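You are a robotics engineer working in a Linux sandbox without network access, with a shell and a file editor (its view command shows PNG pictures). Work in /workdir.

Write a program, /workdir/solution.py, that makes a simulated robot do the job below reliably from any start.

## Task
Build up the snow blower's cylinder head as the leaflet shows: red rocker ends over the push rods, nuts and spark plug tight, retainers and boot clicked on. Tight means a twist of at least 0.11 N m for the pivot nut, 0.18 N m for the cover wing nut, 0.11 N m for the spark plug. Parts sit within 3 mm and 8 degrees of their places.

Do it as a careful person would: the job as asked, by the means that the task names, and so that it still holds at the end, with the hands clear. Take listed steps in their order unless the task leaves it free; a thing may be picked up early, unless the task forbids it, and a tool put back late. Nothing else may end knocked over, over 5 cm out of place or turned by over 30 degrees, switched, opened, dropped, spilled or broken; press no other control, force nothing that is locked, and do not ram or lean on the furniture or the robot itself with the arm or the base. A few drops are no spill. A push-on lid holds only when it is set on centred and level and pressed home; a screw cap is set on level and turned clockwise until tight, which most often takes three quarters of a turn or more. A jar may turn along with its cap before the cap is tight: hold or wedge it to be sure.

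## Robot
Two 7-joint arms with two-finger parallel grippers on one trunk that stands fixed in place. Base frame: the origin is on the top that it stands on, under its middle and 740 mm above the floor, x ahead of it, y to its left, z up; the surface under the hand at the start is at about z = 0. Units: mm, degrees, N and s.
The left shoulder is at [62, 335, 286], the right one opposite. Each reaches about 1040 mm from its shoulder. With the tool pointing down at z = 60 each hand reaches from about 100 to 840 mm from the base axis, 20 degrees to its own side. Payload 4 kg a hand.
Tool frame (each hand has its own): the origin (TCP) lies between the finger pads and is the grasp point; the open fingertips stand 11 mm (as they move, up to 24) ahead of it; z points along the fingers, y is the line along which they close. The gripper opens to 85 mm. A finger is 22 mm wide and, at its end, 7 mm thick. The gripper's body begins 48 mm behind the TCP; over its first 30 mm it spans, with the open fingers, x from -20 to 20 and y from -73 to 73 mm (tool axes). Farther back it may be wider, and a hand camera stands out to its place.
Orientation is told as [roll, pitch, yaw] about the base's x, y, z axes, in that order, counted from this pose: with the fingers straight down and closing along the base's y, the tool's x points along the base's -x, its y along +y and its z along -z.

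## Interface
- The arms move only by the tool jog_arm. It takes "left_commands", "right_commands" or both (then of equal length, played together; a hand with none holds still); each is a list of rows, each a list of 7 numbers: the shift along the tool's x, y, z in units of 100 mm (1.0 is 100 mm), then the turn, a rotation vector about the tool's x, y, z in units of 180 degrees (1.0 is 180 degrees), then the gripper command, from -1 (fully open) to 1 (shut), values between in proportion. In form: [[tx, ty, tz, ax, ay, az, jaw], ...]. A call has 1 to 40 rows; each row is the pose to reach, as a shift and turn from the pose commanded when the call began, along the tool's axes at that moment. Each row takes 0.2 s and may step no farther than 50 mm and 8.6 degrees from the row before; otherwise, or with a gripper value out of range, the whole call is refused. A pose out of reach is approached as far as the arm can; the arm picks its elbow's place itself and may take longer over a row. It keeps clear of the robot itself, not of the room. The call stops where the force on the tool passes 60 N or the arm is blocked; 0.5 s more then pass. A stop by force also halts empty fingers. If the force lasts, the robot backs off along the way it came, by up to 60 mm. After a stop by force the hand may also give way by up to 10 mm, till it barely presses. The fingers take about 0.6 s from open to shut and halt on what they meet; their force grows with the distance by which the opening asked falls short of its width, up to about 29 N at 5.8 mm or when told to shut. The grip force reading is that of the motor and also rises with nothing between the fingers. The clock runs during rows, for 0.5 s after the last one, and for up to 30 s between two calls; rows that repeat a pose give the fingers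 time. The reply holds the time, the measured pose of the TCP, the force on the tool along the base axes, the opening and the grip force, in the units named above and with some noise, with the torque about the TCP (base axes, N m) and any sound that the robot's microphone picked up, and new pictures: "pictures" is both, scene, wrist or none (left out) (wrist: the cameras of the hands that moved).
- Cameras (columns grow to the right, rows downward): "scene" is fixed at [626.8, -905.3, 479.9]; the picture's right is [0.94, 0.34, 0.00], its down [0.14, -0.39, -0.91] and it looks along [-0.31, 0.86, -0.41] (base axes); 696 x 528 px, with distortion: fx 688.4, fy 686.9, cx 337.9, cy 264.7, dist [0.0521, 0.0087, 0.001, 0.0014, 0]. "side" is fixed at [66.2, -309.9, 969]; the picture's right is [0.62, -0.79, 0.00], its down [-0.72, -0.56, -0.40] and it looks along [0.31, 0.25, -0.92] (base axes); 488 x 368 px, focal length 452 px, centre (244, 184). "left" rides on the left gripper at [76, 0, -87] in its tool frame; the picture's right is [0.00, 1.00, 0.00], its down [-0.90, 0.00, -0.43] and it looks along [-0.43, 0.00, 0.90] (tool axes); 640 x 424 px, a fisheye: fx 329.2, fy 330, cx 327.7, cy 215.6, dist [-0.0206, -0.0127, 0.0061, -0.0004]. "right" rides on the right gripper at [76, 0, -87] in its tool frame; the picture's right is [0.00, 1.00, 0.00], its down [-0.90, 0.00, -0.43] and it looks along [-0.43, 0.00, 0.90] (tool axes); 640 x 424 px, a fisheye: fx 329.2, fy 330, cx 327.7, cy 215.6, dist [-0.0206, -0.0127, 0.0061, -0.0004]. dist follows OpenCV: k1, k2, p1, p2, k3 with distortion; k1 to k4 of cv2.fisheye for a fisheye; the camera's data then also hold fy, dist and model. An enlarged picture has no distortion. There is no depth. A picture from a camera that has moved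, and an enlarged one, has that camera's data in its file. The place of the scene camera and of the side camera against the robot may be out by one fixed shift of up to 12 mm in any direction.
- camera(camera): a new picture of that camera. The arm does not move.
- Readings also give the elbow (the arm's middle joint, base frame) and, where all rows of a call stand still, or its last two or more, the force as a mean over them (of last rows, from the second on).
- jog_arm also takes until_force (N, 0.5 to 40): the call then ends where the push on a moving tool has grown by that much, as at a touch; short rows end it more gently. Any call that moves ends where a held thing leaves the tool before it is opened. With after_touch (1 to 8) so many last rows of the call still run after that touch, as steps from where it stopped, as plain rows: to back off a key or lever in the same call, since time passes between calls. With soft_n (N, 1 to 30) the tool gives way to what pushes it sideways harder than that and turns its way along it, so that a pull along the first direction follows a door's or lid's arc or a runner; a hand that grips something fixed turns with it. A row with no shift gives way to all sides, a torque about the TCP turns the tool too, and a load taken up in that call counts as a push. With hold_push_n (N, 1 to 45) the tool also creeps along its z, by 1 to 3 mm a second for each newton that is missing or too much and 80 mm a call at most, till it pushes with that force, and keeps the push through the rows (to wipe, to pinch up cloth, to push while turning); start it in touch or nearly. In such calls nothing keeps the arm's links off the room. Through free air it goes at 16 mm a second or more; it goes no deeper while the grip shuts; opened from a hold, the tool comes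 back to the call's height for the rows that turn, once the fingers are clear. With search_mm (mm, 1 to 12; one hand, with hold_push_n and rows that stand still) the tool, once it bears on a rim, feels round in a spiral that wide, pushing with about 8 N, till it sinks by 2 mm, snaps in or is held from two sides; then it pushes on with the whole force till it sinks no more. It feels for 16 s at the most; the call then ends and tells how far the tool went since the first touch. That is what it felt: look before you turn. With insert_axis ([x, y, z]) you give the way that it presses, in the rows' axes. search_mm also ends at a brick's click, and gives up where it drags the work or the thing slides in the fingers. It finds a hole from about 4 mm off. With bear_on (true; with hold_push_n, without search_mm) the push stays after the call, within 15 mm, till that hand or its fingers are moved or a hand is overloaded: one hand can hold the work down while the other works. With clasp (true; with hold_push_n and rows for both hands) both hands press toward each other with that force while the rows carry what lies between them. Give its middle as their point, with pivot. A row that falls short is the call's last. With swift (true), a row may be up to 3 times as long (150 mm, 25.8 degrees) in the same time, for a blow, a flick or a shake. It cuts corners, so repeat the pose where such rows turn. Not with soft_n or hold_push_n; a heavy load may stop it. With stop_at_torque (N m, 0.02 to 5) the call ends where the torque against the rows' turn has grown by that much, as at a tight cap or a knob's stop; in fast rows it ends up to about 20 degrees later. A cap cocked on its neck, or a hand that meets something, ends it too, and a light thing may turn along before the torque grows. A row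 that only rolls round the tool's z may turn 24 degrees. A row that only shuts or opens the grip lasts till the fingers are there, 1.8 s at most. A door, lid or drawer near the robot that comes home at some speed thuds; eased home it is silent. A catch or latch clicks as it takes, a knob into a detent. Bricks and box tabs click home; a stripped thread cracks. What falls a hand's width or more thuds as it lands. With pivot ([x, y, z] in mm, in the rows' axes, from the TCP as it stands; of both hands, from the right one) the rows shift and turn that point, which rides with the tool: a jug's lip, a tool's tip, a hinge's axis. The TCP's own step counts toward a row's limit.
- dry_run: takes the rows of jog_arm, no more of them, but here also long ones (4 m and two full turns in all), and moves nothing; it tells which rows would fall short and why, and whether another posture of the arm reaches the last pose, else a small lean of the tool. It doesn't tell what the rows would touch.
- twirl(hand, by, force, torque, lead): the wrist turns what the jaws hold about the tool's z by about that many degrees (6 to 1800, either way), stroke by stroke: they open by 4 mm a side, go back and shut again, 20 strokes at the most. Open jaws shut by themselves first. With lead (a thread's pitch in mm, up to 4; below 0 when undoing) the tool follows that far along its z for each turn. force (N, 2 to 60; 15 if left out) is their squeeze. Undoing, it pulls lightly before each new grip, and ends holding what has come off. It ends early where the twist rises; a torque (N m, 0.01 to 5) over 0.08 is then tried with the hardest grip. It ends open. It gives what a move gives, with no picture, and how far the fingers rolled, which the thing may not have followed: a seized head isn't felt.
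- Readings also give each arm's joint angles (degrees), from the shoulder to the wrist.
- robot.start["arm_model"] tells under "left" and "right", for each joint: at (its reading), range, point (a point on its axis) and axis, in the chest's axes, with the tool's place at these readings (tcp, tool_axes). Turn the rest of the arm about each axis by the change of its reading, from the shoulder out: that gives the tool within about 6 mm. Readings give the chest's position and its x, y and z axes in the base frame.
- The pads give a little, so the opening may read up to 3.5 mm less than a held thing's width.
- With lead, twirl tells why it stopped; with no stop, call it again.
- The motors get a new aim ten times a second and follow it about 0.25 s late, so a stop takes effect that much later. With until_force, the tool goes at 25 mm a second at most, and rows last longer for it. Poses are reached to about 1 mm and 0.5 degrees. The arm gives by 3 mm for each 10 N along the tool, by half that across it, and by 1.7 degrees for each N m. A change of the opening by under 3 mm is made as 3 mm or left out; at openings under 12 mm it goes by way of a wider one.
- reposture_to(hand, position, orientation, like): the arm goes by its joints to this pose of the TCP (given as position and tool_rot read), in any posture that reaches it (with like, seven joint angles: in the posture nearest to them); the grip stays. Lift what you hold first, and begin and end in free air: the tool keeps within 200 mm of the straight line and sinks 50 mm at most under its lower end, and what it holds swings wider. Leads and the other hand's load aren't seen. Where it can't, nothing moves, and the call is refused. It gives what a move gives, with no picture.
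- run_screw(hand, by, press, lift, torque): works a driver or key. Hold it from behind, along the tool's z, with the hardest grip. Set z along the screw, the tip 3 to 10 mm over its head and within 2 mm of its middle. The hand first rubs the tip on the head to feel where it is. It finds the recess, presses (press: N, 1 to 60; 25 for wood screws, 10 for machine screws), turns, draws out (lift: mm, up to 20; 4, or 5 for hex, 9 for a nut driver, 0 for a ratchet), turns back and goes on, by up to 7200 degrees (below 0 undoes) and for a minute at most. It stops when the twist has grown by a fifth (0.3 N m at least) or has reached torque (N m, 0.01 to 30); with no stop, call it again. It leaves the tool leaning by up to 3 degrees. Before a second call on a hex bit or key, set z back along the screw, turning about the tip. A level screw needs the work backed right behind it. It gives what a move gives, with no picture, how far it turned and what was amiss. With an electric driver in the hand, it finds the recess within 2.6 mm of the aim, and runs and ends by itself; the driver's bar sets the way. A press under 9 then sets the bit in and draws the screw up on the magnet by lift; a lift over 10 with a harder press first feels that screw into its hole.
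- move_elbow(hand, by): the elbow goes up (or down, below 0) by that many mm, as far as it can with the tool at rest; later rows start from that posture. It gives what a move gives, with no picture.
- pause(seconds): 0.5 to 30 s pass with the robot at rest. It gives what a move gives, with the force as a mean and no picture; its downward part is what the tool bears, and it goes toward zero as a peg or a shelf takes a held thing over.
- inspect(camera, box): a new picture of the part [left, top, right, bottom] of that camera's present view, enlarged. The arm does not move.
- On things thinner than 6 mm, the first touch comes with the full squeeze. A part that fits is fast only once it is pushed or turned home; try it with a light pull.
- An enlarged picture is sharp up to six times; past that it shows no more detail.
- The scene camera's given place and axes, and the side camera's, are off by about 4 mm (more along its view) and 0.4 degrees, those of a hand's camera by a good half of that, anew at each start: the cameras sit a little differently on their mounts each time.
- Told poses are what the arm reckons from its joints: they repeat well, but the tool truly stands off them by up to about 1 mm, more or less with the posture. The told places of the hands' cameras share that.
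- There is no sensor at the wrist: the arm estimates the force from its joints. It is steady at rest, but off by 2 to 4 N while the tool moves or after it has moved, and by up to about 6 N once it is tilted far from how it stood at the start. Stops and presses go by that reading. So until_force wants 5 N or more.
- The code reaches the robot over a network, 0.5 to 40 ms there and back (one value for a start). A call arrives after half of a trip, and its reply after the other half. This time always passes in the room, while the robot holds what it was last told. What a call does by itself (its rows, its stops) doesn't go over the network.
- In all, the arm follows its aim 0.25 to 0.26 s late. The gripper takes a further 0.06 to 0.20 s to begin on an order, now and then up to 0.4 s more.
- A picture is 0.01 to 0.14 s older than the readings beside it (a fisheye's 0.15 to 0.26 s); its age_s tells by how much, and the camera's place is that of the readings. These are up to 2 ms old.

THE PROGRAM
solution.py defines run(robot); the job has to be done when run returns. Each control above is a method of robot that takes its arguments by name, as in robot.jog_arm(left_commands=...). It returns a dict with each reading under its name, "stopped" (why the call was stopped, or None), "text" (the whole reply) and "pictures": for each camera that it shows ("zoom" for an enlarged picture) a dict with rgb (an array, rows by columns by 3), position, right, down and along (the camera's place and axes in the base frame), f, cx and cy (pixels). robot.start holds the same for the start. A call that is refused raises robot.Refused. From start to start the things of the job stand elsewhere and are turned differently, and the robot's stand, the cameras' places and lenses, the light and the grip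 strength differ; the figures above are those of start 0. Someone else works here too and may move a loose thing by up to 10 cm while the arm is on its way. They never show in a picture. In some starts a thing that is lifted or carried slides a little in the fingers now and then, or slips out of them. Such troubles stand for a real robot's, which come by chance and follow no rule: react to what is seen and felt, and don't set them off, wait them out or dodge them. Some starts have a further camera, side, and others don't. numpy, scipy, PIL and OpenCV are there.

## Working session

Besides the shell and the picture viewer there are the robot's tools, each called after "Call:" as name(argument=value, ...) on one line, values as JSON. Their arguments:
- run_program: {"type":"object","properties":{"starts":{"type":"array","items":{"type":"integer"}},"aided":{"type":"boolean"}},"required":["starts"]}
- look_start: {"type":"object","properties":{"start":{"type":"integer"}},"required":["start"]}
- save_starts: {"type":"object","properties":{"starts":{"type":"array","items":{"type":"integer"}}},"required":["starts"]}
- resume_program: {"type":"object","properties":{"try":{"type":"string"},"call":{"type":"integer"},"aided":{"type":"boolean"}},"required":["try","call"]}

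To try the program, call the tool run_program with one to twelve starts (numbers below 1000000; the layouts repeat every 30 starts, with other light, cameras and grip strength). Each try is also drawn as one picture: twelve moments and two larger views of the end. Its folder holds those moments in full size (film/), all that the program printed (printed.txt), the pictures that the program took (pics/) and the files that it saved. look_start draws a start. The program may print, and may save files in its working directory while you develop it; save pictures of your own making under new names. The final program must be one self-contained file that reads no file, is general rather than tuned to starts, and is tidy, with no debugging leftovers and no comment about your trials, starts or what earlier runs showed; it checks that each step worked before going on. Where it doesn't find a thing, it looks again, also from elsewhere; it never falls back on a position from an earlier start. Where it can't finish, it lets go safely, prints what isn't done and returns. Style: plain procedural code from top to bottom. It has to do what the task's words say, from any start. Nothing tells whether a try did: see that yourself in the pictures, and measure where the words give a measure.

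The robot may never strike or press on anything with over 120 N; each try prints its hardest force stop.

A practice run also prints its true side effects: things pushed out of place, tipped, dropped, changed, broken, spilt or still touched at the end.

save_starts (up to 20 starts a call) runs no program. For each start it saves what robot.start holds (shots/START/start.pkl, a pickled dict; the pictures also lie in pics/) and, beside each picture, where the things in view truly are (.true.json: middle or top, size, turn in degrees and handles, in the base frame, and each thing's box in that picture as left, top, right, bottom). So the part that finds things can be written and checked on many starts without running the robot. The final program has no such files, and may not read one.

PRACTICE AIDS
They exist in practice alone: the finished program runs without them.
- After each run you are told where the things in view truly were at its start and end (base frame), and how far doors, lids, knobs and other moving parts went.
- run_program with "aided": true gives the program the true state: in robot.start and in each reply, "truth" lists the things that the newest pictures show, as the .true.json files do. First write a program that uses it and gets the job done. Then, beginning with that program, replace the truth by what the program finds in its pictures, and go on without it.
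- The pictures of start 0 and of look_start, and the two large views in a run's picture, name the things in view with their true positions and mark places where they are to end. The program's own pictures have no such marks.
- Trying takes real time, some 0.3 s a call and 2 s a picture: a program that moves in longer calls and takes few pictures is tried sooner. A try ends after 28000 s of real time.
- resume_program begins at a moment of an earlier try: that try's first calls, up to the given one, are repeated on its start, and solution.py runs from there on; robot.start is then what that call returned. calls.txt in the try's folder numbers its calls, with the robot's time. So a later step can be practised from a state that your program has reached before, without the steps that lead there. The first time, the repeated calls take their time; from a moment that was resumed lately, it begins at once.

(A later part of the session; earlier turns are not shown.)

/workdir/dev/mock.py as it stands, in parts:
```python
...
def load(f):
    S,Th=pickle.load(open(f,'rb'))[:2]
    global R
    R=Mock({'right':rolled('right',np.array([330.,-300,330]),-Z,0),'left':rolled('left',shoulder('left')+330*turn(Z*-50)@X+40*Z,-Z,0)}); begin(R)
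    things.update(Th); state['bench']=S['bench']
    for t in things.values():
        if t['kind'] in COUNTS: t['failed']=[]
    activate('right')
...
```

```bash
cd /workdir && cat src/75_assembly.py
```

```text
# --------------------------------------------------------------------------------------
# Fitting the parts to the head
# --------------------------------------------------------------------------------------

# Each step of the leaflet: the part's kind, and its middle's place on the head once it is fitted.
STEPS = ([("spring", (x, VALVE_Y, 63.0)) for x in VALVES_X] + [("retainer", (x, VALVE_Y, 78.0)) for x in VALVES_X]
         + [("rod", (x, ROD_Y, 53.2)) for x in VALVES_X] + [("rocker", (x, 0, 93.4)) for x in VALVES_X]
         + [("nut", (x, 0, 104.4)) for x in VALVES_X]
         + [("plug", (*PLUG_HOLE, 74.1)), ("cover", (*CENTRE_STUD, 91.3)), ("wing nut", (*CENTRE_STUD, 140.3)),
            ("boot", (*PLUG_HOLE, 93.6))])
# How high a part rests over its place before it is screwed or clicked on, and how far it slides to get there.
REST = {"retainer": 2.0, "nut": 5.2, "plug": 5.2, "wing nut": 6.6, "boot": 0.9}
ENTRY = {"spring": 34, "retainer": 10, "rod": 32, "rocker": 23, "nut": 6, "plug": 7, "cover": 30, "wing nut": 7, "boot": 30}
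# Where the fingers hold a threaded part: their tips' height on the head, the width held and the opening between strokes.
SPIN_GRIP = {"nut": (104.5, 16.6, 22), "plug": (78.0, 12, 20), "wing nut": (133.1, 16, 48)}
TIGHTEN_GRIP = {**SPIN_GRIP, "plug": (59.5, 20, 31)}
PITCH = {"nut": 1.0, "plug": 1.25, "wing nut": 1.0}
TIGHTEN_STEP = {"nut": 11, "plug": 3, "wing nut": 7}
TIGHT = {"nut": 0.15, "plug": 0.19, "wing nut": 0.26}    # N m, with a margin over what the task asks
# Where the fingertips bear on a part that clicks on, and their opening.
PRESS_GRIP = {"retainer": (82.0, 9), "boot": (113.6, 0)}


def seats_of(kind, place):
    yaws = {"rocker": (0,), "cover": (0, 180)}.get(kind, range(0, 360, 15))
    return [things["head"]["pose"] @ upright(*place[:2], place[2] + REST.get(kind, 0), yaw) for yaw in yaws]


def on_head(T):
    return inv(things["head"]["pose"]) @ T


def look_at_head(hand, place):
    """Renews the head's pose from where the hand stands."""
    view = snap(hand, apply(things["head"]["pose"], (place[0] / 2, place[1] / 2, DECK)), 120)
    covers = fingers_in(view) + [(SHAPES[thing["kind"]]["solids"], thing["pose"]) for thing in things.values() if "seat" in thing]
    if state["held"][hand]:
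        covers.append((SHAPES[things[state["held"][hand]]["kind"]]["solids"], held_pose(hand)))
    T = refine(SHAPES["head"], things["head"]["pose"], [view], firmness_of(LEVEL), (12, 6, 3), covers)
    match = edge_match(SHAPES["head"], T, [view], covers)
    log("head", round(match, 2), step_between(things["head"]["pose"], T), fit=("head", T, [view], covers))
    if match < 0.3:
        state["lost"]["head"] = things["head"]["pose"][:3, 3]
        raise Trouble("the cylinder head is not where it was seen")
    move_head(T)


def find_head_again(hand):
    middle = things["head"]["pose"][:3, 3]
    views = look_at(hand, middle + 50 * Z, 220, 400, 3, list(things))
    match, T = max([find_head(views, middle, 130), fit_level("head", [things["head"]["pose"]], views)], key=lambda fit: fit[0])
    log("head again", round(match, 2), step_between(things["head"]["pose"], T), fit=("head", T, views, ()))
    if match > 0.25:
        move_head(T)
        del state["lost"]["head"]


def aim_for(hand, seat):
    """The tool pose that brings the held part to this pose on the head, turning a round part no more than needed."""
    goal = things["head"]["pose"] @ seat
    if things[state["held"][hand]]["kind"] in ROUND:
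        now = held_pose(hand)
        goal = pose(turn_between(now[:3, 2], goal[:3, 2]) @ now[:3, :3], goal[:3, 3])
    return goal @ inv(state["grip"])


def line_up(hand, seat, opening):
    """Brings the held part from its hovering place to just over where it goes in."""
    name = state["held"][hand]
    look_in_hand(hand)
    look_at_head(hand, seat[:3, 3])
    goal = aim_for(hand, seat)
    room = finger_clearance(goal, finger_gap(hand), opening, obstacles([name], goal[:3, 3]))
    log("line up", round(room, 1), round(angle(goal[:3, 2], -Z), 1))
    if room < 0.2 or reach_margin(hand, goal) < -3:
        raise Trouble("the %s has slid too far in the fingers" % things[name]["kind"])
    glide(hand, shifted(goal, Z * (ENTRY[things[name]["kind"]] + 3)), 6, 1)


def lower_in(hand, seat):
    """Lowers the held part to where it rests, feeling for the way in if it lands on a rim. Tells whether it got there."""
    def height():
        return on_head(held_pose(hand))[2, 3] - seat[2, 3]

    glide(hand, shifted(aim_for(hand, seat), -Z * 2.5), 2.5, 1, until_force=7)
    log("landed", round(height(), 2))
    if height() > 1.5:
        follow(hand, [tool_pose(hand)] * 3, hold_push_n=8, search_mm=3)
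        log("searched", round(height(), 2))
    return height() < 2 and finger_gap(hand) > 2.5


def put_on(hand, place, plan):
    """Carries the held part to the head and lets go of it where it rests."""
    name, seat, opening = state["held"][hand], on_head(plan["pose"]), plan["opening"]
    hover = ENTRY[things[name]["kind"]] + 12
    goal = aim = on_head(plan["way"][-1])
    travel(hand, shifted(plan["way"][-1], Z * max(hover, CRUISE + hang(hand) - goal[2, 3])), hang(hand))
    look_at_head(hand, place)
    for _ in range(3):
        if not glide(hand, shifted(things["head"]["pose"] @ aim, Z * hover), 25, 2):
            break
        line_up(hand, seat, opening)
        aim = on_head(aim_for(hand, seat))
        if lower_in(hand, seat):
            let_go(hand, opening)
            things[name]["seat"] = np.array(place)
            rise(hand, 35)
            return
        rise(hand, hover - (on_head(held_pose(hand))[2, 3] - seat[2, 3]))
    raise Trouble("the %s did not go on" % things[name]["kind"])


def fit_on_seat(name, views, covers):
    """The edge match and the pose of a part that should be on or over its seat."""
    thing = things[name]
    T, flipped = on_head(thing["pose"]), thing["pose"][2, 2] < 0
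    T = pose(turn_between(T[:3, 2], -Z if flipped else Z) @ T[:3, :3], (*thing["seat"][:2], max(T[2, 3], thing["seat"][2])))
    spins = (0, -20, 20) if thing["kind"] in ("plug", "wing nut") else (0,)
    starts = [things["head"]["pose"] @ shifted(T, Z * lift) @ upright(0, 0, 0, spin) for lift in (0, 3) for spin in spins]
    return close_fit(thing["kind"], starts, views, firmness_of((0.4, 0.4, 3, 1, 1, 10)), covers, 2.5)


def check_on_seat(hand, name):
    """Looks at a part that was put on the head. Gives its height over its place."""
    thing = things[name]
    look_at_head(hand, thing["seat"])
    size = SHAPES[thing["kind"]]["radius"] + 16
    views = [snap(hand, thing["pose"][:3, 3], size)]
    covers = fingers_in(views[0]) + neighbours(name)
    match, T = fit_on_seat(name, views, covers)
    if match < 0.3:
        log("doubt", round(match, 2), fit=(thing["kind"], T, views, covers))
        rise(hand, 45)
        views, covers = look_at(hand, thing["pose"][:3, 3], size, 170 + size, 2, list(things)), neighbours(name)
        match, T = fit_on_seat(name, views, covers) if views else (0, T)
    off = on_head(T)[:3, 3] - thing["seat"]
    log("on seat", name, round(match, 2), off, round(angle(T[:3, 2], Z), 1), round(yaw_of(on_head(T))), fit=(thing["kind"], T, views, covers))
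    if match < 0.22 or norm(off[:2]) > 2.5:
        forget(name, T[:3, 3])
        raise Trouble("the %s is not on its seat" % thing["kind"])
    thing["pose"] = T
    return off[2]


def turning_range(hand, name, tips, narrow, wide):
    """The TCP's point for fingertips at this height over the part, and the highest and lowest free wrist angle there."""
    point = apply(things["head"]["pose"], (*things[name]["seat"][:2], tips + fingertip(narrow)))
    cloud = obstacles([name], point, 300)
    near = cloud[np.linalg.norm(cloud - point, axis=1) < 130]
    runs = [[]]
    for roll in range(160, -161, -4):
        T = rolled(hand, point, -Z, roll)
        if within_reach(hand, T) and palm_clearance(T, cloud) > 6 and finger_clearance(T, narrow, wide, near) > 1.2:
            runs[-1].append(roll)
        else:
            runs.append([])
    now = roll_of(hand, tool_pose(hand))
    run = max(runs, key=lambda run: len(run) and len(run) + 3 - abs(now - np.mean(run)) / 90)
    if not run:
        raise Trouble("the %s hand has no room at the %s" % (hand, things[name]["kind"]))
    return point, run[0], run[-1]


def roll_to(hand, point, roll):
    """Rolls the wrist to this angle where it stands, and ends over the point."""
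    now = roll_of(hand, tool_pose(hand))
    follow(hand, [rolled(hand, point, -Z, r) for r in np.linspace(now, roll, int(np.ceil(abs(roll - now) / 24)) + 1)])


def reach_down(hand, point, roll, opening, high, low):
    """Brings the open fingers round a part on the head."""
    here = tool_pose(hand)
    if (norm(here[:3, 3] - point) < 3 and angle(here[:3, 2], -Z) < 2 and low - 4 < roll_of(hand, here) < high + 4
            and abs(state["opening"][hand] - opening) < 1):
        return
    if here[2, 3] < point[2] + 22:
        rise(hand, point[2] + 24 - here[2, 3])
    T = rolled(hand, point, -Z, roll)
    travel(hand, shifted(T, Z * max(24, min(60, tool_pose(hand)[2, 3] - point[2]))), opening=opening)
    glide(hand, shifted(T, Z * 12), 15)
    glide(hand, T, 5, 1, until_force=9)
    if norm(tool_pose(hand)[:3, 3] - point) > 2.5:
        raise Trouble("the fingers did not get down beside the part")


def stroke(hand, point, start, by, opening, pace, **stop):
    """Grips, turns clockwise and lets go. Gives the twist at the end, and how far the hand turned."""
    roll_to(hand, point, start)
    state["opening"][hand] = 0
    turns = np.linspace(0, by, int(np.ceil(by / pace)) + 1).tolist()
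    control("jog_arm", **{hand + "_commands": [[0, 0, 0, 0, 0, a / 180, 1] for a in turns + turns[-1:]]}, **stop)
    loaded, turned, gap = state["reading"][hand + "_torque"][2], start - roll_of(hand, tool_pose(hand)), finger_gap(hand)
    set_opening(hand, opening)
    log("stroke", round(start), round(by), round(turned), gap, round(loaded - state["reading"][hand + "_torque"][2], 2))
    if gap < 2.5:
        raise Trouble("there is nothing between the fingers")
    return loaded - state["reading"][hand + "_torque"][2], turned


def square_on(hand, name, point, high, phase, period):
    """The highest wrist angle at which the fingers stand square to the part's wings or flats."""
    roll = roll_of(hand, pose(turn(Z * (yaw_of(things[name]["pose"]) + phase)) @ DOWN, point))
    return high - (high - roll) % period


def note_turn(name, degrees):
    thing = things[name]
    thing["pose"] = pose(turn(-Z * degrees) @ thing["pose"][:3, :3],
                         thing["pose"][:3, 3] - Z * PITCH[thing["kind"]] * degrees / 360)


def spin(hand, name, degrees):
    """Runs the part down its thread by quick strokes. Tells whether the twist stopped them."""
    kind = things[name]["kind"]
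    tips, width, opening = SPIN_GRIP[kind]
    point, high, low = turning_range(hand, name, tips, width, opening)
    log("range", high, low)
    winged = kind == "wing nut"
    reach_down(hand, point, square_on(hand, name, point, high, 0, 180) if winged else high, opening, high, low)
    while degrees > 0:
        start = square_on(hand, name, point, high, 0, 180) if winged else high
        by = min(start - low, 270)
        if by < 20:
            raise Trouble("the %s hand cannot turn the %s" % (hand, kind))
        turned = stroke(hand, point, start, by, opening, *(12,) if winged else (24,),
                        **{"stop_at_torque": 0.3} if winged else {})[1]
        note_turn(name, turned)
        if turned < by - 8:
            return True
        degrees -= by
    return False


def tighten(hand, name):
    """Turns on by short, slow strokes. Tells whether the twist rose far enough."""
    kind = things[name]["kind"]
    tips, width, opening = TIGHTEN_GRIP[kind]
    point, high, low = turning_range(hand, name, tips, width, opening)
    roll = {"plug": square_on(hand, name, point, high, 30, 60), "wing nut": square_on(hand, name, point, high, 0, 180),
            "nut": high}[kind]
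    log("range", high, low, roll)
    reach_down(hand, point, roll, opening, high, low)
    for _ in range(7):
        twist, turned = stroke(hand, point, roll, TIGHTEN_STEP[kind], opening, 2)
        if twist > TIGHT[kind]:
            return True
        roll -= TIGHTEN_STEP[kind]
        note_turn(name, turned)
        if roll - TIGHTEN_STEP[kind] < low - 4:
            break
    return False


def screw_on(hand, name):
    kind = things[name]["kind"]
    before, height, stopped = np.inf, check_on_seat(hand, name), False
    while 0.4 < height < before - 0.3:
        stopped = spin(hand, name, min(height / PITCH[kind] * 360, 720))
        before, height = height, check_on_seat(hand, name)
    if height > 1.5:
        raise Trouble("the %s does not go down its thread" % kind)
    for _ in range(4):
        if not stopped:
            spin(hand, name, 300 if kind == "plug" else 160)
            check_on_seat(hand, name)
        if tighten(hand, name):
            return
        stopped = False
    raise Trouble("the %s does not get tight" % kind)


def click_on(hand, name):
    kind = things[name]["kind"]
    check_on_seat(hand, name)
    top, gap = PRESS_GRIP[kind]
    point, high, low = turning_range(hand, name, top, gap, gap)
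    T = rolled(hand, point, -Z, np.clip(roll_of(hand, tool_pose(hand)), min(low + 8, high), max(high - 8, low)))
    travel(hand, shifted(T, Z * 30), opening=gap)
    set_opening(hand, gap)
    glide(hand, shifted(T, Z * 6), 12, 1)
    for depth in (6, 8.5, 11):
        if not any("snap" in sound or "click" in sound for sound in state["sounds"]):
            glide(hand, shifted(T, -Z * depth), 1.5, 2)
            log("press", depth, tool_force(hand), state["sounds"])
    rise(hand, 32)
    set_opening(hand, 36)
    height = check_on_seat(hand, name)
    if not any("snap" in sound or "click" in sound for sound in state["sounds"]):
        raise Trouble("the %s did not click on" % kind)


def fasten(name):
    """Screws or clicks the part on, if it is of that kind, and checks it."""
    hand, kind, middle = state["hand"], things[name]["kind"], things[name]["pose"][:3, 3]
    if norm(tool_pose(hand)[:3, 3] - middle) > SHAPES[kind]["radius"] + 65:
        hand = hand_for(middle)
        activate(hand)
        point, high, low = turning_range(hand, name, middle[2] + SHAPES[kind]["radius"] + 25, 30, 30)
        travel(hand, rolled(hand, point, -Z, (high + low) / 2), opening=30)
    if kind in PITCH:
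        screw_on(hand, name)
    elif kind in PRESS_GRIP:
        click_on(hand, name)
    elif abs(check_on_seat(hand, name)) > 2.2:
        del things[name]["seat"]
        raise Trouble("the %s is not down on its seat" % kind)


def next_move(kind, place):
    """A loose part of this kind, and the plan for its next move toward the place."""
    if not loose_parts([kind]):
        search_for([kind])
    if not loose_parts([kind]):
        raise Trouble("no %s was found" % kind)
    for name in sorted(loose_parts([kind]), key=lambda name: (len(things[name]["failed"]), name != state.get("last"))):
        examine(name)
        plan = plan_move(name, seats_of(kind, place), [state["hand"], other(state["hand"])])
        log("PLAN", name, plan and (plan["hand"], plan["moves"], plan["grasp"]["pose"][:3].ravel(), round(plan["pick"]["room"], 1), round(plan["place"]["room"], 1)))
        if plan:
            state["last"] = name
            return name, plan
        things[name]["failed"] = []
    raise Trouble("there is no way to grasp the %s" % kind)


def fit_part(kind, place):
    """Brings a part of this kind to its place, by way of the bench if it has to be turned, and fastens it there."""
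    for _ in range(6):
        for name, thing in things.items():
            if "seat" in thing and norm(thing["seat"] - place) < 0.1:
                return fasten(name)
        name, plan = next_move(kind, place)
        pick_up(name, plan)
        if plan["place"]["seated"]:
            state["sounds"] = []
            put_on(plan["hand"], place, plan["place"])
        else:
            set_down(plan["hand"], plan["place"])
    raise Trouble("the %s could not be turned the right way" % kind)


def withdraw(hand):
    """Lifts the hand clear of whatever is on the bench."""
    here, gap = tool_pose(hand), max(state["opening"][hand], finger_gap(hand))
    if here[2, 3] < CRUISE:
        cloud = obstacles([state["held"][hand]], here[:3, 3])
        ways = [straight(here, back, 12) + straight(back, shifted(back, Z * max(1, CRUISE - back[2, 3])), 20)
                for back in (shifted(here, 12 * Z - here[:3, 2] * length) for length in (0, 50, 110))]
        follow(hand, max(ways, key=lambda way: min(min(finger_clearance(T, gap, gap, cloud), palm_clearance(T, cloud), 1)
                                                   for T in way[1:])))


def recover():
    """Gets the working hand empty and clear after a step went wrong, and finds the head again if it was moved."""
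    hand = state["hand"]
    follow(hand, [tool_pose(hand)] * 3)
    if state["held"][hand] and finger_gap(hand) < 2.5:
        forget(state["held"][hand], tool_pose(hand)[:3, 3])
        state["held"][hand] = None
    withdraw(hand)
    if "head" in state["lost"] and state["held"][hand]:
        middle = things["head"]["pose"][:3, 3]
        match, T = find_head([snap(hand, middle + 50 * Z, 220)], middle, 130)
        if match > 0.25:
            move_head(T)
    if state["held"][hand]:
        put_aside(hand)
    if "head" in state["lost"]:
        find_head_again(hand)
    search_for(list(state["lost"]))


def do_step(kind, place):
    """Tries a step of the leaflet until it has worked. Gives what stood in the way, if it never did."""
    trouble = None
    for _ in range(8):
        try:
            if trouble:
                recover()
            return fit_part(kind, place)
        except (Trouble, state["robot"].Refused) as error:
            trouble = str(error)
            log("TROUBLE", trouble)
    return trouble


def leave():
    """Sets down what is held and raises the hand."""
    hand = state["hand"]
    withdraw(hand)
    if state["held"][hand] and finger_gap(hand) > 2.5:
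        put_aside(hand)
    travel(hand, ready_pose(hand))
```

```bash
cd /workdir && cat tmp/lg.sh; for s in 0 28 16 1 17 21 18 ; do echo "=== $s"; grep -nE "TROUBLE|=====STEP|forget|Traceback" runs/019_start$s/log.txt | cut -c1-140 | head -40; done
```

```text
#!/bin/bash
# compact log: only notes and calls with remarks
grep -v "inspect -> " $1/log.txt | awk '!/^#/ || /\[\x27/' | sed -E "s/ q \[[^]]*\]//; s/ T \[[^]]*\]//; s/ r \[[^]]*\]//" | cut -c1-${2:-230}
=== 0
74:=====STEP 0 spring t 80.9 real 154
110:=====STEP 1 spring t 117.1 real 218
126:TROUBLE the spring was not picked up
128:forget spring 2 [139.4 -81.   72.9]
171:=====STEP 2 retainer t 177.2 real 353
217:=====STEP 3 retainer t 215.2 real 447
290:=====STEP 4 rod t 302.0 real 573
325:=====STEP 5 rod t 334.5 real 626
360:=====STEP 6 rocker t 366.4 real 715
418:=====STEP 7 rocker t 425.9 real 873
453:=====STEP 8 nut t 458.1 real 969
644:=====STEP 9 nut t 669.3 real 1435
874:=====STEP 10 plug t 929.5 real 2037
892:TROUBLE the right hand was stopped on its way
894:forget plug 1 [ 552.  -212.6  200.6]
1061:=====STEP 11 cover t 1196.8 real 2563
1096:=====STEP 12 wing nut t 1227.9 real 2637
1252:=====STEP 13 boot t 1437.5 real 3072
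=== 28
73:=====STEP 0 spring t 74.2 real 148
107:=====STEP 1 spring t 112.7 real 221
145:=====STEP 2 retainer t 159.7 real 330
217:=====STEP 3 retainer t 233.4 real 492
263:=====STEP 4 rod t 272.8 real 557
298:=====STEP 5 rod t 303.7 real 611
333:=====STEP 6 rocker t 333.7 real 662
393:=====STEP 7 rocker t 407.2 real 854
456:=====STEP 8 nut t 488.1 real 1066
754:=====STEP 9 nut t 822.0 real 1863
794:TROUBLE the left hand was stopped on its way
1009:TROUBLE the nut does not get tight
1190:TROUBLE the nut does not get tight
1371:TROUBLE the nut does not get tight
1419:=====STEP 10 plug t 1503.4 real 3245
1571:=====STEP 11 cover t 1734.0 real 3603
1608:=====STEP 12 wing nut t 1782.1 real 3713
1727:=====STEP 13 boot t 1946.0 real 4080
1779:TROUBLE the boot has slid too far in the fingers
=== 16
70:=====STEP 0 spring t 76.6 real 141
106:=====STEP 1 spring t 117.7 real 224
141:=====STEP 2 retainer t 145.8 real 298
190:=====STEP 3 retainer t 187.1 real 401
241:=====STEP 4 rod t 239.3 real 513
276:=====STEP 5 rod t 271.6 real 566
311:=====STEP 6 rocker t 308.2 real 628
328:TROUBLE the right hand was stopped on its way
330:forget rocker 1 [270.  -40.3 238.7]
372:=====STEP 7 rocker t 365.0 real 764
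408:=====STEP 8 nut t 407.9 real 882
638:TROUBLE there is nothing between the fingers
656:TROUBLE there is nothing between the fingers
679:TROUBLE there is nothing between the fingers
696:TROUBLE there is nothing between the fingers
743:=====STEP 9 nut t 770.6 real 1750
762:TROUBLE the right hand was stopped on its way
764:forget nut 2 [363.9 -86.6 155.8]
814:TROUBLE there is nothing between the fingers
994:TROUBLE the nut does not get tight
1083:TROUBLE there is nothing between the fingers
1264:TROUBLE the nut does not get tight
1353:TROUBLE there is nothing between the fingers
1533:TROUBLE the nut does not get tight
1714:TROUBLE the nut does not get tight
=== 1
78:=====STEP 0 spring t 89.3 real 165
114:=====STEP 1 spring t 121.6 real 242
150:TROUBLE the spring is not down on its seat
158:forget spring 2 [ 303.17 -221.88   61.21]
159:TROUBLE the spring is not where it was seen
208:forget rocker 1 [ 270.21 -102.71    7.39]
226:TROUBLE no free way for the right hand
254:forget retainer 2 [ 65.08 -41.42   3.81]
310:forget retainer 1 [120.58 -30.42  15.77]
327:forget retainer 2 [ 68.96 -43.66  18.09]
354:forget retainer 2 [ 64.05 -38.64   9.86]
394:forget retainer 2 [ 72.61 -41.06  12.98]
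414:TROUBLE no free way for the right hand
435:forget retainer 2 [ 65.86 -41.41   3.68]
471:forget plug 1 [ 595.69 -312.18   11.88]
479:forget rocker 2 [272.72  16.11   6.3 ]
480:forget retainer 2 [ 68.8  -42.16  16.82]
506:forget retainer 1 [115.24 -29.41  15.68]
514:forget retainer 2 [ 65.66 -41.18   3.54]
571:forget plug 1 [ 598.08 -312.04   12.23]
583:TROUBLE no free way for the right hand
599:forget retainer 2 [ 65.58 -41.34  10.7 ]
620:TROUBLE the right hand was stopped on its way
624:TROUBLE the right hand was stopped on its way
627:TROUBLE the right hand was stopped on its way
=== 17
72:=====STEP 0 spring t 87.7 real 146
107:=====STEP 1 spring t 122.3 real 229
165:=====STEP 2 retainer t 190.8 real 376
182:TROUBLE the right hand was stopped on its way
184:forget retainer 1 [237.4 135.2 186.4]
239:=====STEP 3 retainer t 258.0 real 495
290:=====STEP 4 rod t 320.7 real 589
325:=====STEP 5 rod t 360.3 real 691
360:=====STEP 6 rocker t 388.2 real 776
394:TROUBLE the rocker is not down on its seat
401:forget rocker 1 [209.98 -30.81  92.04]
402:TROUBLE the rocker is not where it was seen
544:TROUBLE the rocker did not go on
617:TROUBLE no free way for the right hand
672:TROUBLE no free way for the right hand
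722:TROUBLE no free way for the right hand
769:TROUBLE no free way for the right hand
806:forget rocker 2 [370.78  24.64   7.1 ]
819:TROUBLE no free way for the right hand
=== 21
79:=====STEP 0 spring t 87.7 real 147
114:TROUBLE the spring is not down on its seat
121:forget spring 1 [ 348.24 -100.76   62.27]
122:TROUBLE the spring is not where it was seen
252:TROUBLE the spring has slid too far in the fingers
411:TROUBLE the spring did not go on
574:TROUBLE the spring did not go on
650:TROUBLE no free way for the right hand
732:TROUBLE no free way for the right hand
734:TROUBLE no free way for the right hand
=== 18
71:=====STEP 0 spring t 76.8 real 138
108:=====STEP 1 spring t 123.6 real 241
133:TROUBLE the left hand was stopped on its way
136:TROUBLE the left hand was stopped on its way
139:TROUBLE the left hand was stopped on its way
142:TROUBLE the left hand was stopped on its way
156:TROUBLE the spring is not seen under the hand
165:forget spring 2 [ 270.64 -467.36   10.84]
166:TROUBLE the spring is not where it was seen
209:TROUBLE the spring is not down on its seat
216:forget spring 2 [ 452.32 -273.65   62.36]
217:TROUBLE the spring is not where it was seen
```

```bash
cd /workdir && python3 - <<'E'
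import pickle,json
s=pickle.load(open('shots/0/start.pkl','rb'))
print(s.keys())
print(json.dumps(s['arm_model'],default=lambda x:x.tolist() if hasattr(x,'tolist') else str(x)))
E
```

```text
dict_keys(['stopped', 'text', 'clock', 'left_position', 'left_tool_rot', 'left_contact_force', 'left_torque', 'left_finger_gap', 'left_grasp_force', 'left_joint angles', 'left_elbow', 'right_position', 'right_tool_rot', 'right_contact_force', 'right_torque', 'right_finger_gap', 'right_grasp_force', 'right_joint angles', 'right_elbow', 'chest position', 'chest axes', 'pictures', 'arm_model'])
{"left": {"at": [21.12, 22.84, -18.94, 68.78, 7.22, 89.53, 141.26], "range": [[-175.0, 175.0], [-126.0, 126.0], [-175.0, 175.0], [2.0, 145.0], [-175.0, 175.0], [-117.0, 117.0], [-175.0, 175.0]], "point": [[60.0, 330.0, -128.3], [61.9, 335.0, 0.0], [140.4, 311.5, 193.9], [212.7, 277.2, 388.6], [371.3, 141.8, 387.6], [453.8, 75.4, 386.7], [453.6, 75.2, 219.2]], "axis": [[0.0, 0.0, -1.0], [0.3604, 0.9328, 0.0], [0.3621, -0.1399, 0.9216], [0.6199, 0.7745, -0.126], [0.78, -0.6257, -0.0087], [0.6258, 0.78, -0.0003], [-0.0006, 0.0001, -1.0]], "slides": [false, false, false, false, false, false, false], "tcp": [453.5, 75.3, 77.2], "tool_axes": [[-1.0, 0.0, 0.0006], [0.0, 1.0, 0.0001], [-0.0006, 0.0001, -1.0]]}, "right": {"at": [-43.96, 33.04, -82.24, 87.81, 32.85, 87.56, 141.69], "range": [[-175.0, 175.0], [-126.0, 126.0], [-175.0, 175.0], [2.0, 145.0], [-175.0, 175.0], [-117.0, 117.0], [-175.0, 175.0]], "point": [[60.0, -330.0, -128.3], [56.3, -333.9, 0.0], [134.4, -418.1, 176.4], [213.8, -493.4, 356.2], [373.9, -359.9, 351.0], [456.8, -294.2, 346.6], [457.1, -294.2, 179.2]], "axis": [[0.0, 0.0, 1.0], [0.6942, 0.7198, 0.0], [-0.3924, 0.3785, -0.8383], [-0.5042, 0.6738, 0.5402], [-0.7837, -0.6197, 0.0415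], [-0.6203, 0.7843, -0.0021], [-0.0022, 0.0009, 1.0]], "slides": [false, false, false, false, false, false, false], "tcp": [457.4, -294.3, 37.1], "tool_axes": [[-1.0, -0.0005, -0.0022], [-0.0005, 1.0, -0.0009], [0.0022, -0.0009, -1.0]]}}
```

```bash
cd /workdir && sed -n 754,1420p runs/019_start28/log.txt | grep -E "^(stroke|on seat|range|TROUBLE|landed|in hand|gap|PLAN|examine|doubt|found|forget|searched)" | cut -c1-120 | awk '/^stroke/{printf "%s/%s/%s/%s/%s  ",$2,$3,$4,$5,$6; next}{print ""; printf "%s | ",$0}' | grep -v '^$'; cat runs/019_start28/printed.txt | tail -5; ls runs/019_start28 | grep -v -E '^[vo][0-9]'
```

```text
examine nut 2 0.82 (array([105.94,  -1.05,   8.03]), array([-0.54,  0.84, -0.  ])) | 
PLAN nut 2 ('left', 3, array([-0.5 , -0.01, -0.87, 20.84,  0.  , -1.  ,  0.01, -0.18, -0.87,  0.  ,  0.5 , -2.79]), 1.8, | 
gap 16.5 16.6 | 
in hand 0.59 [-0.31  0.39  0.46  0.07 -1.3   0.62] | 
examine nut 2 0.78 (array([  90.  , -154.55,    8.88]), array([-0.76,  0.65,  0.  ])) | 
PLAN nut 2 ('left', 2, array([-0.38, -0.  , -0.92, 19.81,  0.  , -1.  ,  0.  , -0.  , -0.92,  0.  ,  0.38, -8.21]), np.f | 
gap 16.8 16.6 | 
TROUBLE the left hand was stopped on its way | 
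in hand 0.72 [-1.33  0.35  0.34  0.07 -1.99  0.9 ] | 
examine nut 2 0.75 (array([  90.24, -143.33,    6.69]), array([-0., -0.,  1.])) | 
PLAN nut 2 ('left', 1, array([ 1.  , -0.  ,  0.  ,  0.  , -0.  , -1.  ,  0.  ,  0.  ,  0.  ,  0.  , -1.  , 21.44]), np.f | 
gap 16.8 16.6 | 
in hand 0.61 [ 0.06  0.39  0.    0.39 -0.85  0.04] | 
landed -2.9 | 
on seat nut 2 0.62 [ 0.06 -0.26 -0.26] 0.8 4 | 
range 64 -20 | 64/84/84/17.1/0.0  64/84/84/16.8/-0.01  
on seat nut 2 0.66 [-0.3  -0.32 -1.12] 0.9 -166 | 
range 64 -20 64 | 64/11/11/16.8/-0.01  53/11/11/16.8/0.01  42/11/11/16.8/-0.03  31/11/11/16.8/0.0  20/11/11/16.8/0.0  9/11/11/16.8/0.0  -2/11/11/16.8/-0.01  
range 64 -20 | 64/84/84/17.1/0.0  64/84/84/16.8/-0.01  
on seat nut 2 0.66 [-0.15  0.07 -1.16] 0.3 -53 | 
range 64 -20 64 | 64/11/11/16.8/0.0  53/11/11/16.8/0.0  42/11/11/16.5/0.01  31/11/11/16.5/-0.01  20/11/11/16.8/0.0  9/11/11/16.8/0.08  -2/11/10/16.8/0.06  
range 64 -20 | 64/84/84/17.1/0.06  64/84/84/17.1/0.02  
on seat nut 2 0.71 [-0.27 -0.12 -0.97] 0.2 65 | 
range 64 -20 64 | 64/11/12/16.8/0.0  53/11/11/16.8/0.0  42/11/11/16.8/0.0  31/11/11/16.8/0.0  20/11/10/16.8/-0.12  9/11/11/16.8/0.02  -2/11/11/16.8/0.0  
range 64 -20 | 64/84/84/17.1/0.07  64/84/84/17.1/0.0  
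on seat nut 2 0.7 [-0.34 -0.23 -1.25] 0.4 -178 | 
range 64 -20 64 | 64/11/11/16.8/0.01  53/11/11/16.8/0.0  42/11/11/16.8/0.01  31/11/11/16.8/0.0  20/11/11/17.1/-0.01  9/11/11/17.1/0.0  -2/11/11/17.1/0.0  
TROUBLE the nut does not get tight | 
on seat nut 2 0.67 [-0.14 -0.57 -1.19] 1.5 100 | 
range 64 -20 | 64/84/84/16.8/0.01  64/84/84/17.1/-0.01  
on seat nut 2 0.65 [ 0.07  0.18 -0.65] 0.1 -68 | 
range 64 -20 64 | 64/11/11/17.1/-0.01  53/11/11/17.1/0.0  42/11/11/17.1/0.0  31/11/11/17.1/0.03  20/11/11/17.1/-0.01  9/11/11/17.1/0.01  -2/11/11/17.1/0.01  
range 64 -20 | 64/84/84/16.8/0.0  64/84/84/16.8/-0.02  
on seat nut 2 0.7 [-0.09 -0.22 -1.5 ] 0.6 42 | 
range 64 -20 64 | 64/11/11/17.1/-0.01  53/11/11/17.1/0.0  42/11/11/17.1/0.01  31/11/11/16.8/0.0  20/11/11/16.8/0.02  9/11/11/16.8/0.0  -2/11/12/16.5/-0.01  
range 64 -20 | 64/84/84/17.1/-0.02  64/84/84/17.1/0.0  
on seat nut 2 0.64 [-0.11  0.23 -0.06] 0.2 146 | 
range 64 -20 64 | 64/11/11/17.1/0.01  53/11/11/17.1/-0.03  42/11/11/17.1/0.01  31/11/11/17.1/-0.01  20/11/11/17.1/-0.02  9/11/11/17.1/0.0  -2/11/11/17.1/0.0  
range 64 -20 | 64/84/84/16.8/0.01  64/84/84/16.8/-0.05  
on seat nut 2 0.71 [-0.1  -0.31 -1.4 ] 0.3 -98 | 
range 64 -20 64 | 64/11/11/17.1/0.01  53/11/11/17.1/-0.01  42/11/11/17.1/0.0  31/11/11/17.1/-0.01  20/11/11/17.1/0.0  9/11/11/17.1/-0.04  -2/11/11/17.1/-0.01  
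TROUBLE the nut does not get tight | 
on seat nut 2 0.67 [ 0.07 -0.34 -1.8 ] 1.0 -176 | 
range 64 -20 | 64/84/84/16.8/0.07  64/84/84/16.8/-0.01  
on seat nut 2 0.64 [-0.38 -0.34 -1.12] 1.2 18 | 
range 64 -20 64 | 64/11/11/16.8/0.0  53/11/11/16.8/0.0  42/11/11/16.8/0.01  31/11/11/16.8/0.0  20/11/11/16.8/0.01  9/11/11/16.8/-0.01  -2/11/11/16.8/-0.01  
range 64 -20 | 64/84/84/17.1/0.0  64/84/84/16.8/0.0  
on seat nut 2 0.68 [-0.17 -0.35 -1.14] 0.9 132 | 
range 64 -20 64 | 64/11/11/16.8/0.0  53/11/11/16.8/0.0  42/11/11/16.8/0.01  31/11/11/16.8/0.0  20/11/11/16.8/0.01  9/11/11/16.5/0.0  -2/11/11/16.5/-0.01  
range 64 -20 | 64/84/84/17.1/-0.01  64/84/85/17.1/0.06  
on seat nut 2 0.7 [ 0.11  0.11 -1.79] 0.5 -111 | 
range 64 -20 64 | 64/11/11/16.8/-0.01  53/11/11/16.8/0.01  42/11/11/16.8/-0.03  31/11/11/16.8/-0.01  20/11/11/16.8/0.0  9/11/11/16.8/-0.11  -2/11/11/16.8/0.01  
range 64 -20 | 64/84/84/17.1/-0.06  64/84/84/17.1/-0.02  
on seat nut 2 0.65 [-0.35 -0.29 -1.18] 0.7 3 | 
range 64 -20 64 | 64/11/11/17.1/0.0  53/11/11/16.8/-0.07  42/11/11/16.8/0.0  31/11/11/16.8/-0.01  20/11/11/16.8/0.0  9/11/11/16.8/0.0  -2/11/11/16.5/0.01  
TROUBLE the nut does not get tight | 
on seat nut 2 0.65 [-0.03 -0.39 -1.29] 1.1 -76 | 
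range 64 -20 | 64/84/84/17.1/-0.04  64/84/84/17.1/-0.04  
on seat nut 2 0.71 [-0.22 -0.16 -1.52] 0.1 113 | 
range 64 -20 64 | 64/11/11/16.8/0.01  53/11/11/16.8/-0.01  42/11/11/16.8/0.0  31/11/11/16.8/-0.07  20/11/11/16.8/0.16  
The cylinder head is built up.
real 4291 cpu 93 views 230 troubles 5
calls.txt
cp_0.pkl
cp_1.pkl
cp_10.pkl
cp_11.pkl
cp_12.pkl
cp_13.pkl
cp_2.pkl
cp_3.pkl
cp_4.pkl
cp_5.pkl
cp_6.pkl
cp_7.pkl
cp_8.pkl
cp_9.pkl
film
film.png
log.txt
pics
printed.txt
solution.py
```

```bash
cd /workdir && sed -n 408,1800p runs/019_start16/log.txt | grep -E "^(stroke|on seat|range|TROUBLE|landed|in hand|gap|PLAN|examine|doubt|found|forget|searched|=====)" | cut -c1-120 | awk '/^stroke/{printf "%s/%s/%s/%s/%s  ",$2,$3,$4,$5,$6; next}{print ""; printf "%s | ",$0}' | grep -v '^$' | head -90
```

```text
=====STEP 8 nut t 407.9 real 882 | 
examine nut 1 0.73 (array([180.52, 144.71,  11.02]), array([0.01, 0.01, 1.  ])) | 
PLAN nut 1 ('right', 1, array([-0.5 ,  0.87,  0.  , -2.  ,  0.87,  0.5 ,  0.  ,  3.46,  0.  ,  0.  , -1.  , 16.44]), 2.6 | 
gap 17.2 16.6 | 
in hand 0.68 [-1.27 -0.03  1.93 -0.05  0.19  0.4 ] | 
landed -0.02 | 
on seat nut 1 0.58 [0.08 0.18 4.87] 0.3 65 | 
range 56 -28 | 56/84/84/16.8/0.16  56/84/84/16.8/-0.01  56/84/84/17.2/-0.02  56/84/84/17.2/-0.08  56/84/84/16.8/-0.02  56/84/84/16.5/0.05  56/84/84/16.8/0.0  56/84/84/17.2/0.01  56/84/84/17.2/-0.06  
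on seat nut 1 0.61 [ 0.27 -0.06  3.28] 0.4 33 | 
range 56 -28 | 56/84/85/16.8/-0.01  56/84/83/16.8/0.0  56/84/84/16.8/-0.01  56/84/84/17.2/0.09  56/84/84/17.2/0.02  56/84/84/17.2/-0.01  56/84/84/17.2/0.02  56/84/84/16.5/0.03  56/84/84/16.8/0.05  
on seat nut 1 0.57 [0.16 0.07 1.68] 0.3 -5 | 
range 56 -28 | 56/84/85/16.5/0.01  56/84/84/16.5/-0.01  56/84/84/16.8/-0.02  56/84/84/16.8/0.27  56/84/83/17.2/-0.01  56/84/83/16.8/-0.03  56/84/83/16.5/-0.01  56/84/85/16.5/0.02  
on seat nut 1 0.57 [ 0.2  -0.01  0.45] 0.1 43 | 
range 56 -28 | 56/84/84/16.5/0.01  56/84/83/16.8/0.0  
on seat nut 1 0.57 [0.25 0.01 0.26] 0.2 -125 | 
range 56 -28 | 56/84/85/16.5/0.07  56/84/84/16.5/-0.02  
on seat nut 1 0.58 [ 0.22  0.02 -0.12] 0.3 66 | 
range 56 -28 56 | 56/11/12/17.2/0.03  45/11/11/17.2/0.01  34/11/11/17.2/0.0  23/11/11/17.2/-0.01  12/11/11/17.2/-0.01  1/11/11/17.2/-0.01  -10/11/10/17.2/0.01  
range 56 -28 | 56/84/84/16.8/0.01  56/84/84/16.5/0.05  
on seat nut 1 0.58 [ 0.16 -0.05 -0.49] 0.1 -179 | 
range 56 -28 56 | 56/11/11/0.0/0.18  
TROUBLE there is nothing between the fingers | 
on seat nut 1 0.61 [ 0.16  0.07 -0.91] 0.7 -177 | 
range 56 -28 | 56/84/76/0.0/0.02  
TROUBLE there is nothing between the fingers | 
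on seat nut 1 0.61 [ 0.04  0.1  -0.6 ] 0.3 -177 | 
range 56 -28 | 56/84/84/16.8/0.11  56/84/4/0.0/-0.05  
TROUBLE there is nothing between the fingers | 
on seat nut 1 0.58 [ 0.05  0.04 -0.62] 0.3 98 | 
range 56 -28 | 56/84/1/0.0/0.02  
TROUBLE there is nothing between the fingers | 
on seat nut 1 0.59 [ 0.12  0.02 -0.78] 0.6 97 | 
range 56 -28 | 56/84/83/16.8/-0.01  56/84/84/16.8/0.06  
on seat nut 1 0.59 [ 0.19 -0.07 -0.61] 0.3 -70 | 
range 56 -28 56 | 56/11/11/17.2/0.14  45/11/11/16.8/0.15  34/11/11/17.2/0.13  23/11/11/17.2/0.05  12/11/11/16.8/0.2  
=====STEP 9 nut t 770.6 real 1750 | 
examine nut 2 0.77 (array([328.35, -17.17,   9.3 ]), array([-0.04,  0.02,  1.  ])) | 
PLAN nut 2 ('right', 1, array([-0.71,  0.71,  0.  ,  5.66,  0.71,  0.71,  0.  , -5.66,  0.  ,  0.  , -1.  , 19.44]), np. | 
gap 17.2 16.6 | 
TROUBLE the right hand was stopped on its way | 
forget nut 2 [363.9 -86.6 155.8] | 
found nut 2 [437.96 -30.99   8.49] [-0.01 -0.14  0.99] | 
examine nut 2 0.69 (array([438.06, -31.92,   8.63]), array([-0.01, -0.04,  1.  ])) | 
PLAN nut 2 ('right', 1, array([-0.5 , -0.87,  0.  , -4.  , -0.87,  0.5 ,  0.  , -6.93, -0.  ,  0.  , -1.  , 19.44]), 2.6 | 
gap 17.2 16.6 | 
in hand 0.62 [-0.67 -0.03  0.71  0.07  0.4  -0.06] | 
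landed -1.78 | 
on seat nut 2 0.65 [-0.03 -0.25 -1.6 ] 0.6 -75 | 
range 52 -28 | 52/80/42/0.0/0.01  
TROUBLE there is nothing between the fingers | 
on seat nut 2 0.62 [ 0.17 -0.3  -0.42] 0.6 -74 | 
range 52 -28 | 52/80/80/17.2/0.03  52/80/80/16.8/0.0  
on seat nut 2 0.61 [ 0.2  -0.05 -0.47] 0.5 127 | 
range 52 -28 52 | 52/11/11/17.2/0.0  41/11/11/17.2/0.0  30/11/11/17.2/0.0  19/11/10/17.2/0.0  8/11/11/17.2/0.0  -3/11/12/17.2/0.01  -14/11/11/17.2/-0.01  
range 52 -28 | 52/80/80/16.8/0.01  52/80/80/16.8/0.0  
on seat nut 2 0.61 [ 0.05 -0.37  0.21] 0.5 -109 | 
range 52 -28 52 | 52/11/11/17.2/0.0  41/11/11/17.2/0.01  30/11/11/17.2/0.0  19/11/11/17.2/0.05  8/11/11/17.2/-0.04  -3/11/10/17.2/0.0  -14/11/11/17.2/0.0  
range 52 -28 | 52/80/80/16.5/0.0  52/80/80/17.2/0.0  
on seat nut 2 0.61 [ 0.42  0.07 -0.68] 0.4 12 | 
range 52 -28 52 | 52/11/12/17.2/0.1  41/11/10/17.2/0.0  30/11/12/17.2/0.0  19/11/11/17.2/0.0  8/11/11/17.2/0.01  -3/11/11/16.8/0.01  -14/11/11/16.8/-0.01  
range 52 -28 | 52/80/80/16.8/0.01  52/80/80/17.2/0.0  
on seat nut 2 0.59 [ 0.38 -0.1   0.01] 0.5 135 | 
range 52 -28 52 | 52/11/11/16.8/0.0  41/11/10/16.8/-0.01  30/11/12/16.8/0.0  19/11/11/16.8/0.0  8/11/11/16.8/0.0  -3/11/12/16.8/0.0  -14/11/11/16.8/0.04  
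TROUBLE the nut does not get tight | 
on seat nut 2 0.67 [ 0.17  0.33 -2.  ] 0.4 60 | 
range 52 -28 | 52/80/80/17.2/0.01  52/80/80/17.2/0.06  
on seat nut 2 0.62 [ 0.37 -0.07 -0.07] 0.4 -100 | 
range 52 -28 52 | 52/11/11/16.8/-0.01  41/11/11/16.8/-0.03  30/11/10/16.8/0.01  19/11/11/16.8/0.0  8/11/12/16.8/0.0  -3/11/11/16.8/-0.01  -14/11/11/16.5/0.0  
range 52 -28 | 52/80/80/17.2/0.01  52/80/80/16.5/0.03  
on seat nut 2 0.6 [ 0.05 -0.23  0.17] 0.5 24 | 
range 52 -28 52 | 52/11/11/17.2/0.0  41/11/10/17.2/0.01  30/11/11/17.2/-0.01  19/11/12/17.2/0.05  8/11/11/0.0/-0.03  
TROUBLE there is nothing between the fingers | 
on seat nut 2 0.63 [ 0.17  0.22 -0.69] 0.6 -14 | 
range 52 -28 | 52/80/80/17.2/-0.01  52/80/80/16.5/0.0  
on seat nut 2 0.59 [ 0.07 -0.07  0.47] 0.6 -175 | 
range 52 -28 52 | 52/11/12/17.2/-0.01  41/11/11/17.2/0.0  30/11/11/17.2/-0.01  19/11/10/17.2/0.0  8/11/11/16.8/0.01  -3/11/10/16.8/0.0  -14/11/12/16.8/-0.01  
range 52 -28 | 52/80/80/16.8/0.0  52/80/80/16.8/-0.01  
on seat nut 2 0.64 [ 0.07 -0.13 -1.24] 0.8 -51 | 
range 52 -28 52 | 52/11/11/17.2/0.0  41/11/11/17.2/0.01  30/11/10/17.2/0.01  19/11/11/17.2/-0.01  8/11/12/17.2/0.0  -3/11/11/17.2/0.0  -14/11/10/17.2/0.01  
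range 52 -28 | 52/80/81/16.8/0.0  52/80/80/17.2/0.0  
on seat nut 2 0.59 [-0.1  -0.45  0.17] 0.2 70 | 
range 52 -28 52 | 52/11/11/17.2/0.01  41/11/12/17.2/0.0  30/11/9/17.2/0.0  19/11/12/17.2/0.01  8/11/11/17.2/0.0  -3/11/10/17.2/0.01  -14/11/11/17.2/0.0  
range 52 -28 | 52/80/81/16.8/-0.03  52/80/80/17.2/-0.07  
on seat nut 2 0.62 [ 0.37 -0.23 -0.22] 0.6 -168 | 
range 52 -28 52 | 52/11/11/16.8/0.0  41/11/12/16.8/0.0  30/11/11/16.8/0.05  19/11/11/16.8/-0.11  8/11/11/16.8/0.0  -3/11/11/16.8/0.0  -14/11/11/16.8/0.0  
TROUBLE the nut does not get tight | 
on seat nut 2 0.66 [ 0.31 -0.35 -0.98] 0.4 115 | 
range 52 -28 | 52/80/81/17.2/0.0  52/80/79/16.8/-0.03  
on seat nut 2 0.64 [ 0.36  0.22 -1.06] 0.6 -46 | 
range 52 -28 52 | 52/11/12/16.8/0.0  41/11/11/16.8/0.0  30/11/11/16.5/0.0  19/11/11/16.5/0.0  8/11/11/16.5/0.0  -3/11/11/16.5/0.0  -14/11/11/16.5/0.0  
```

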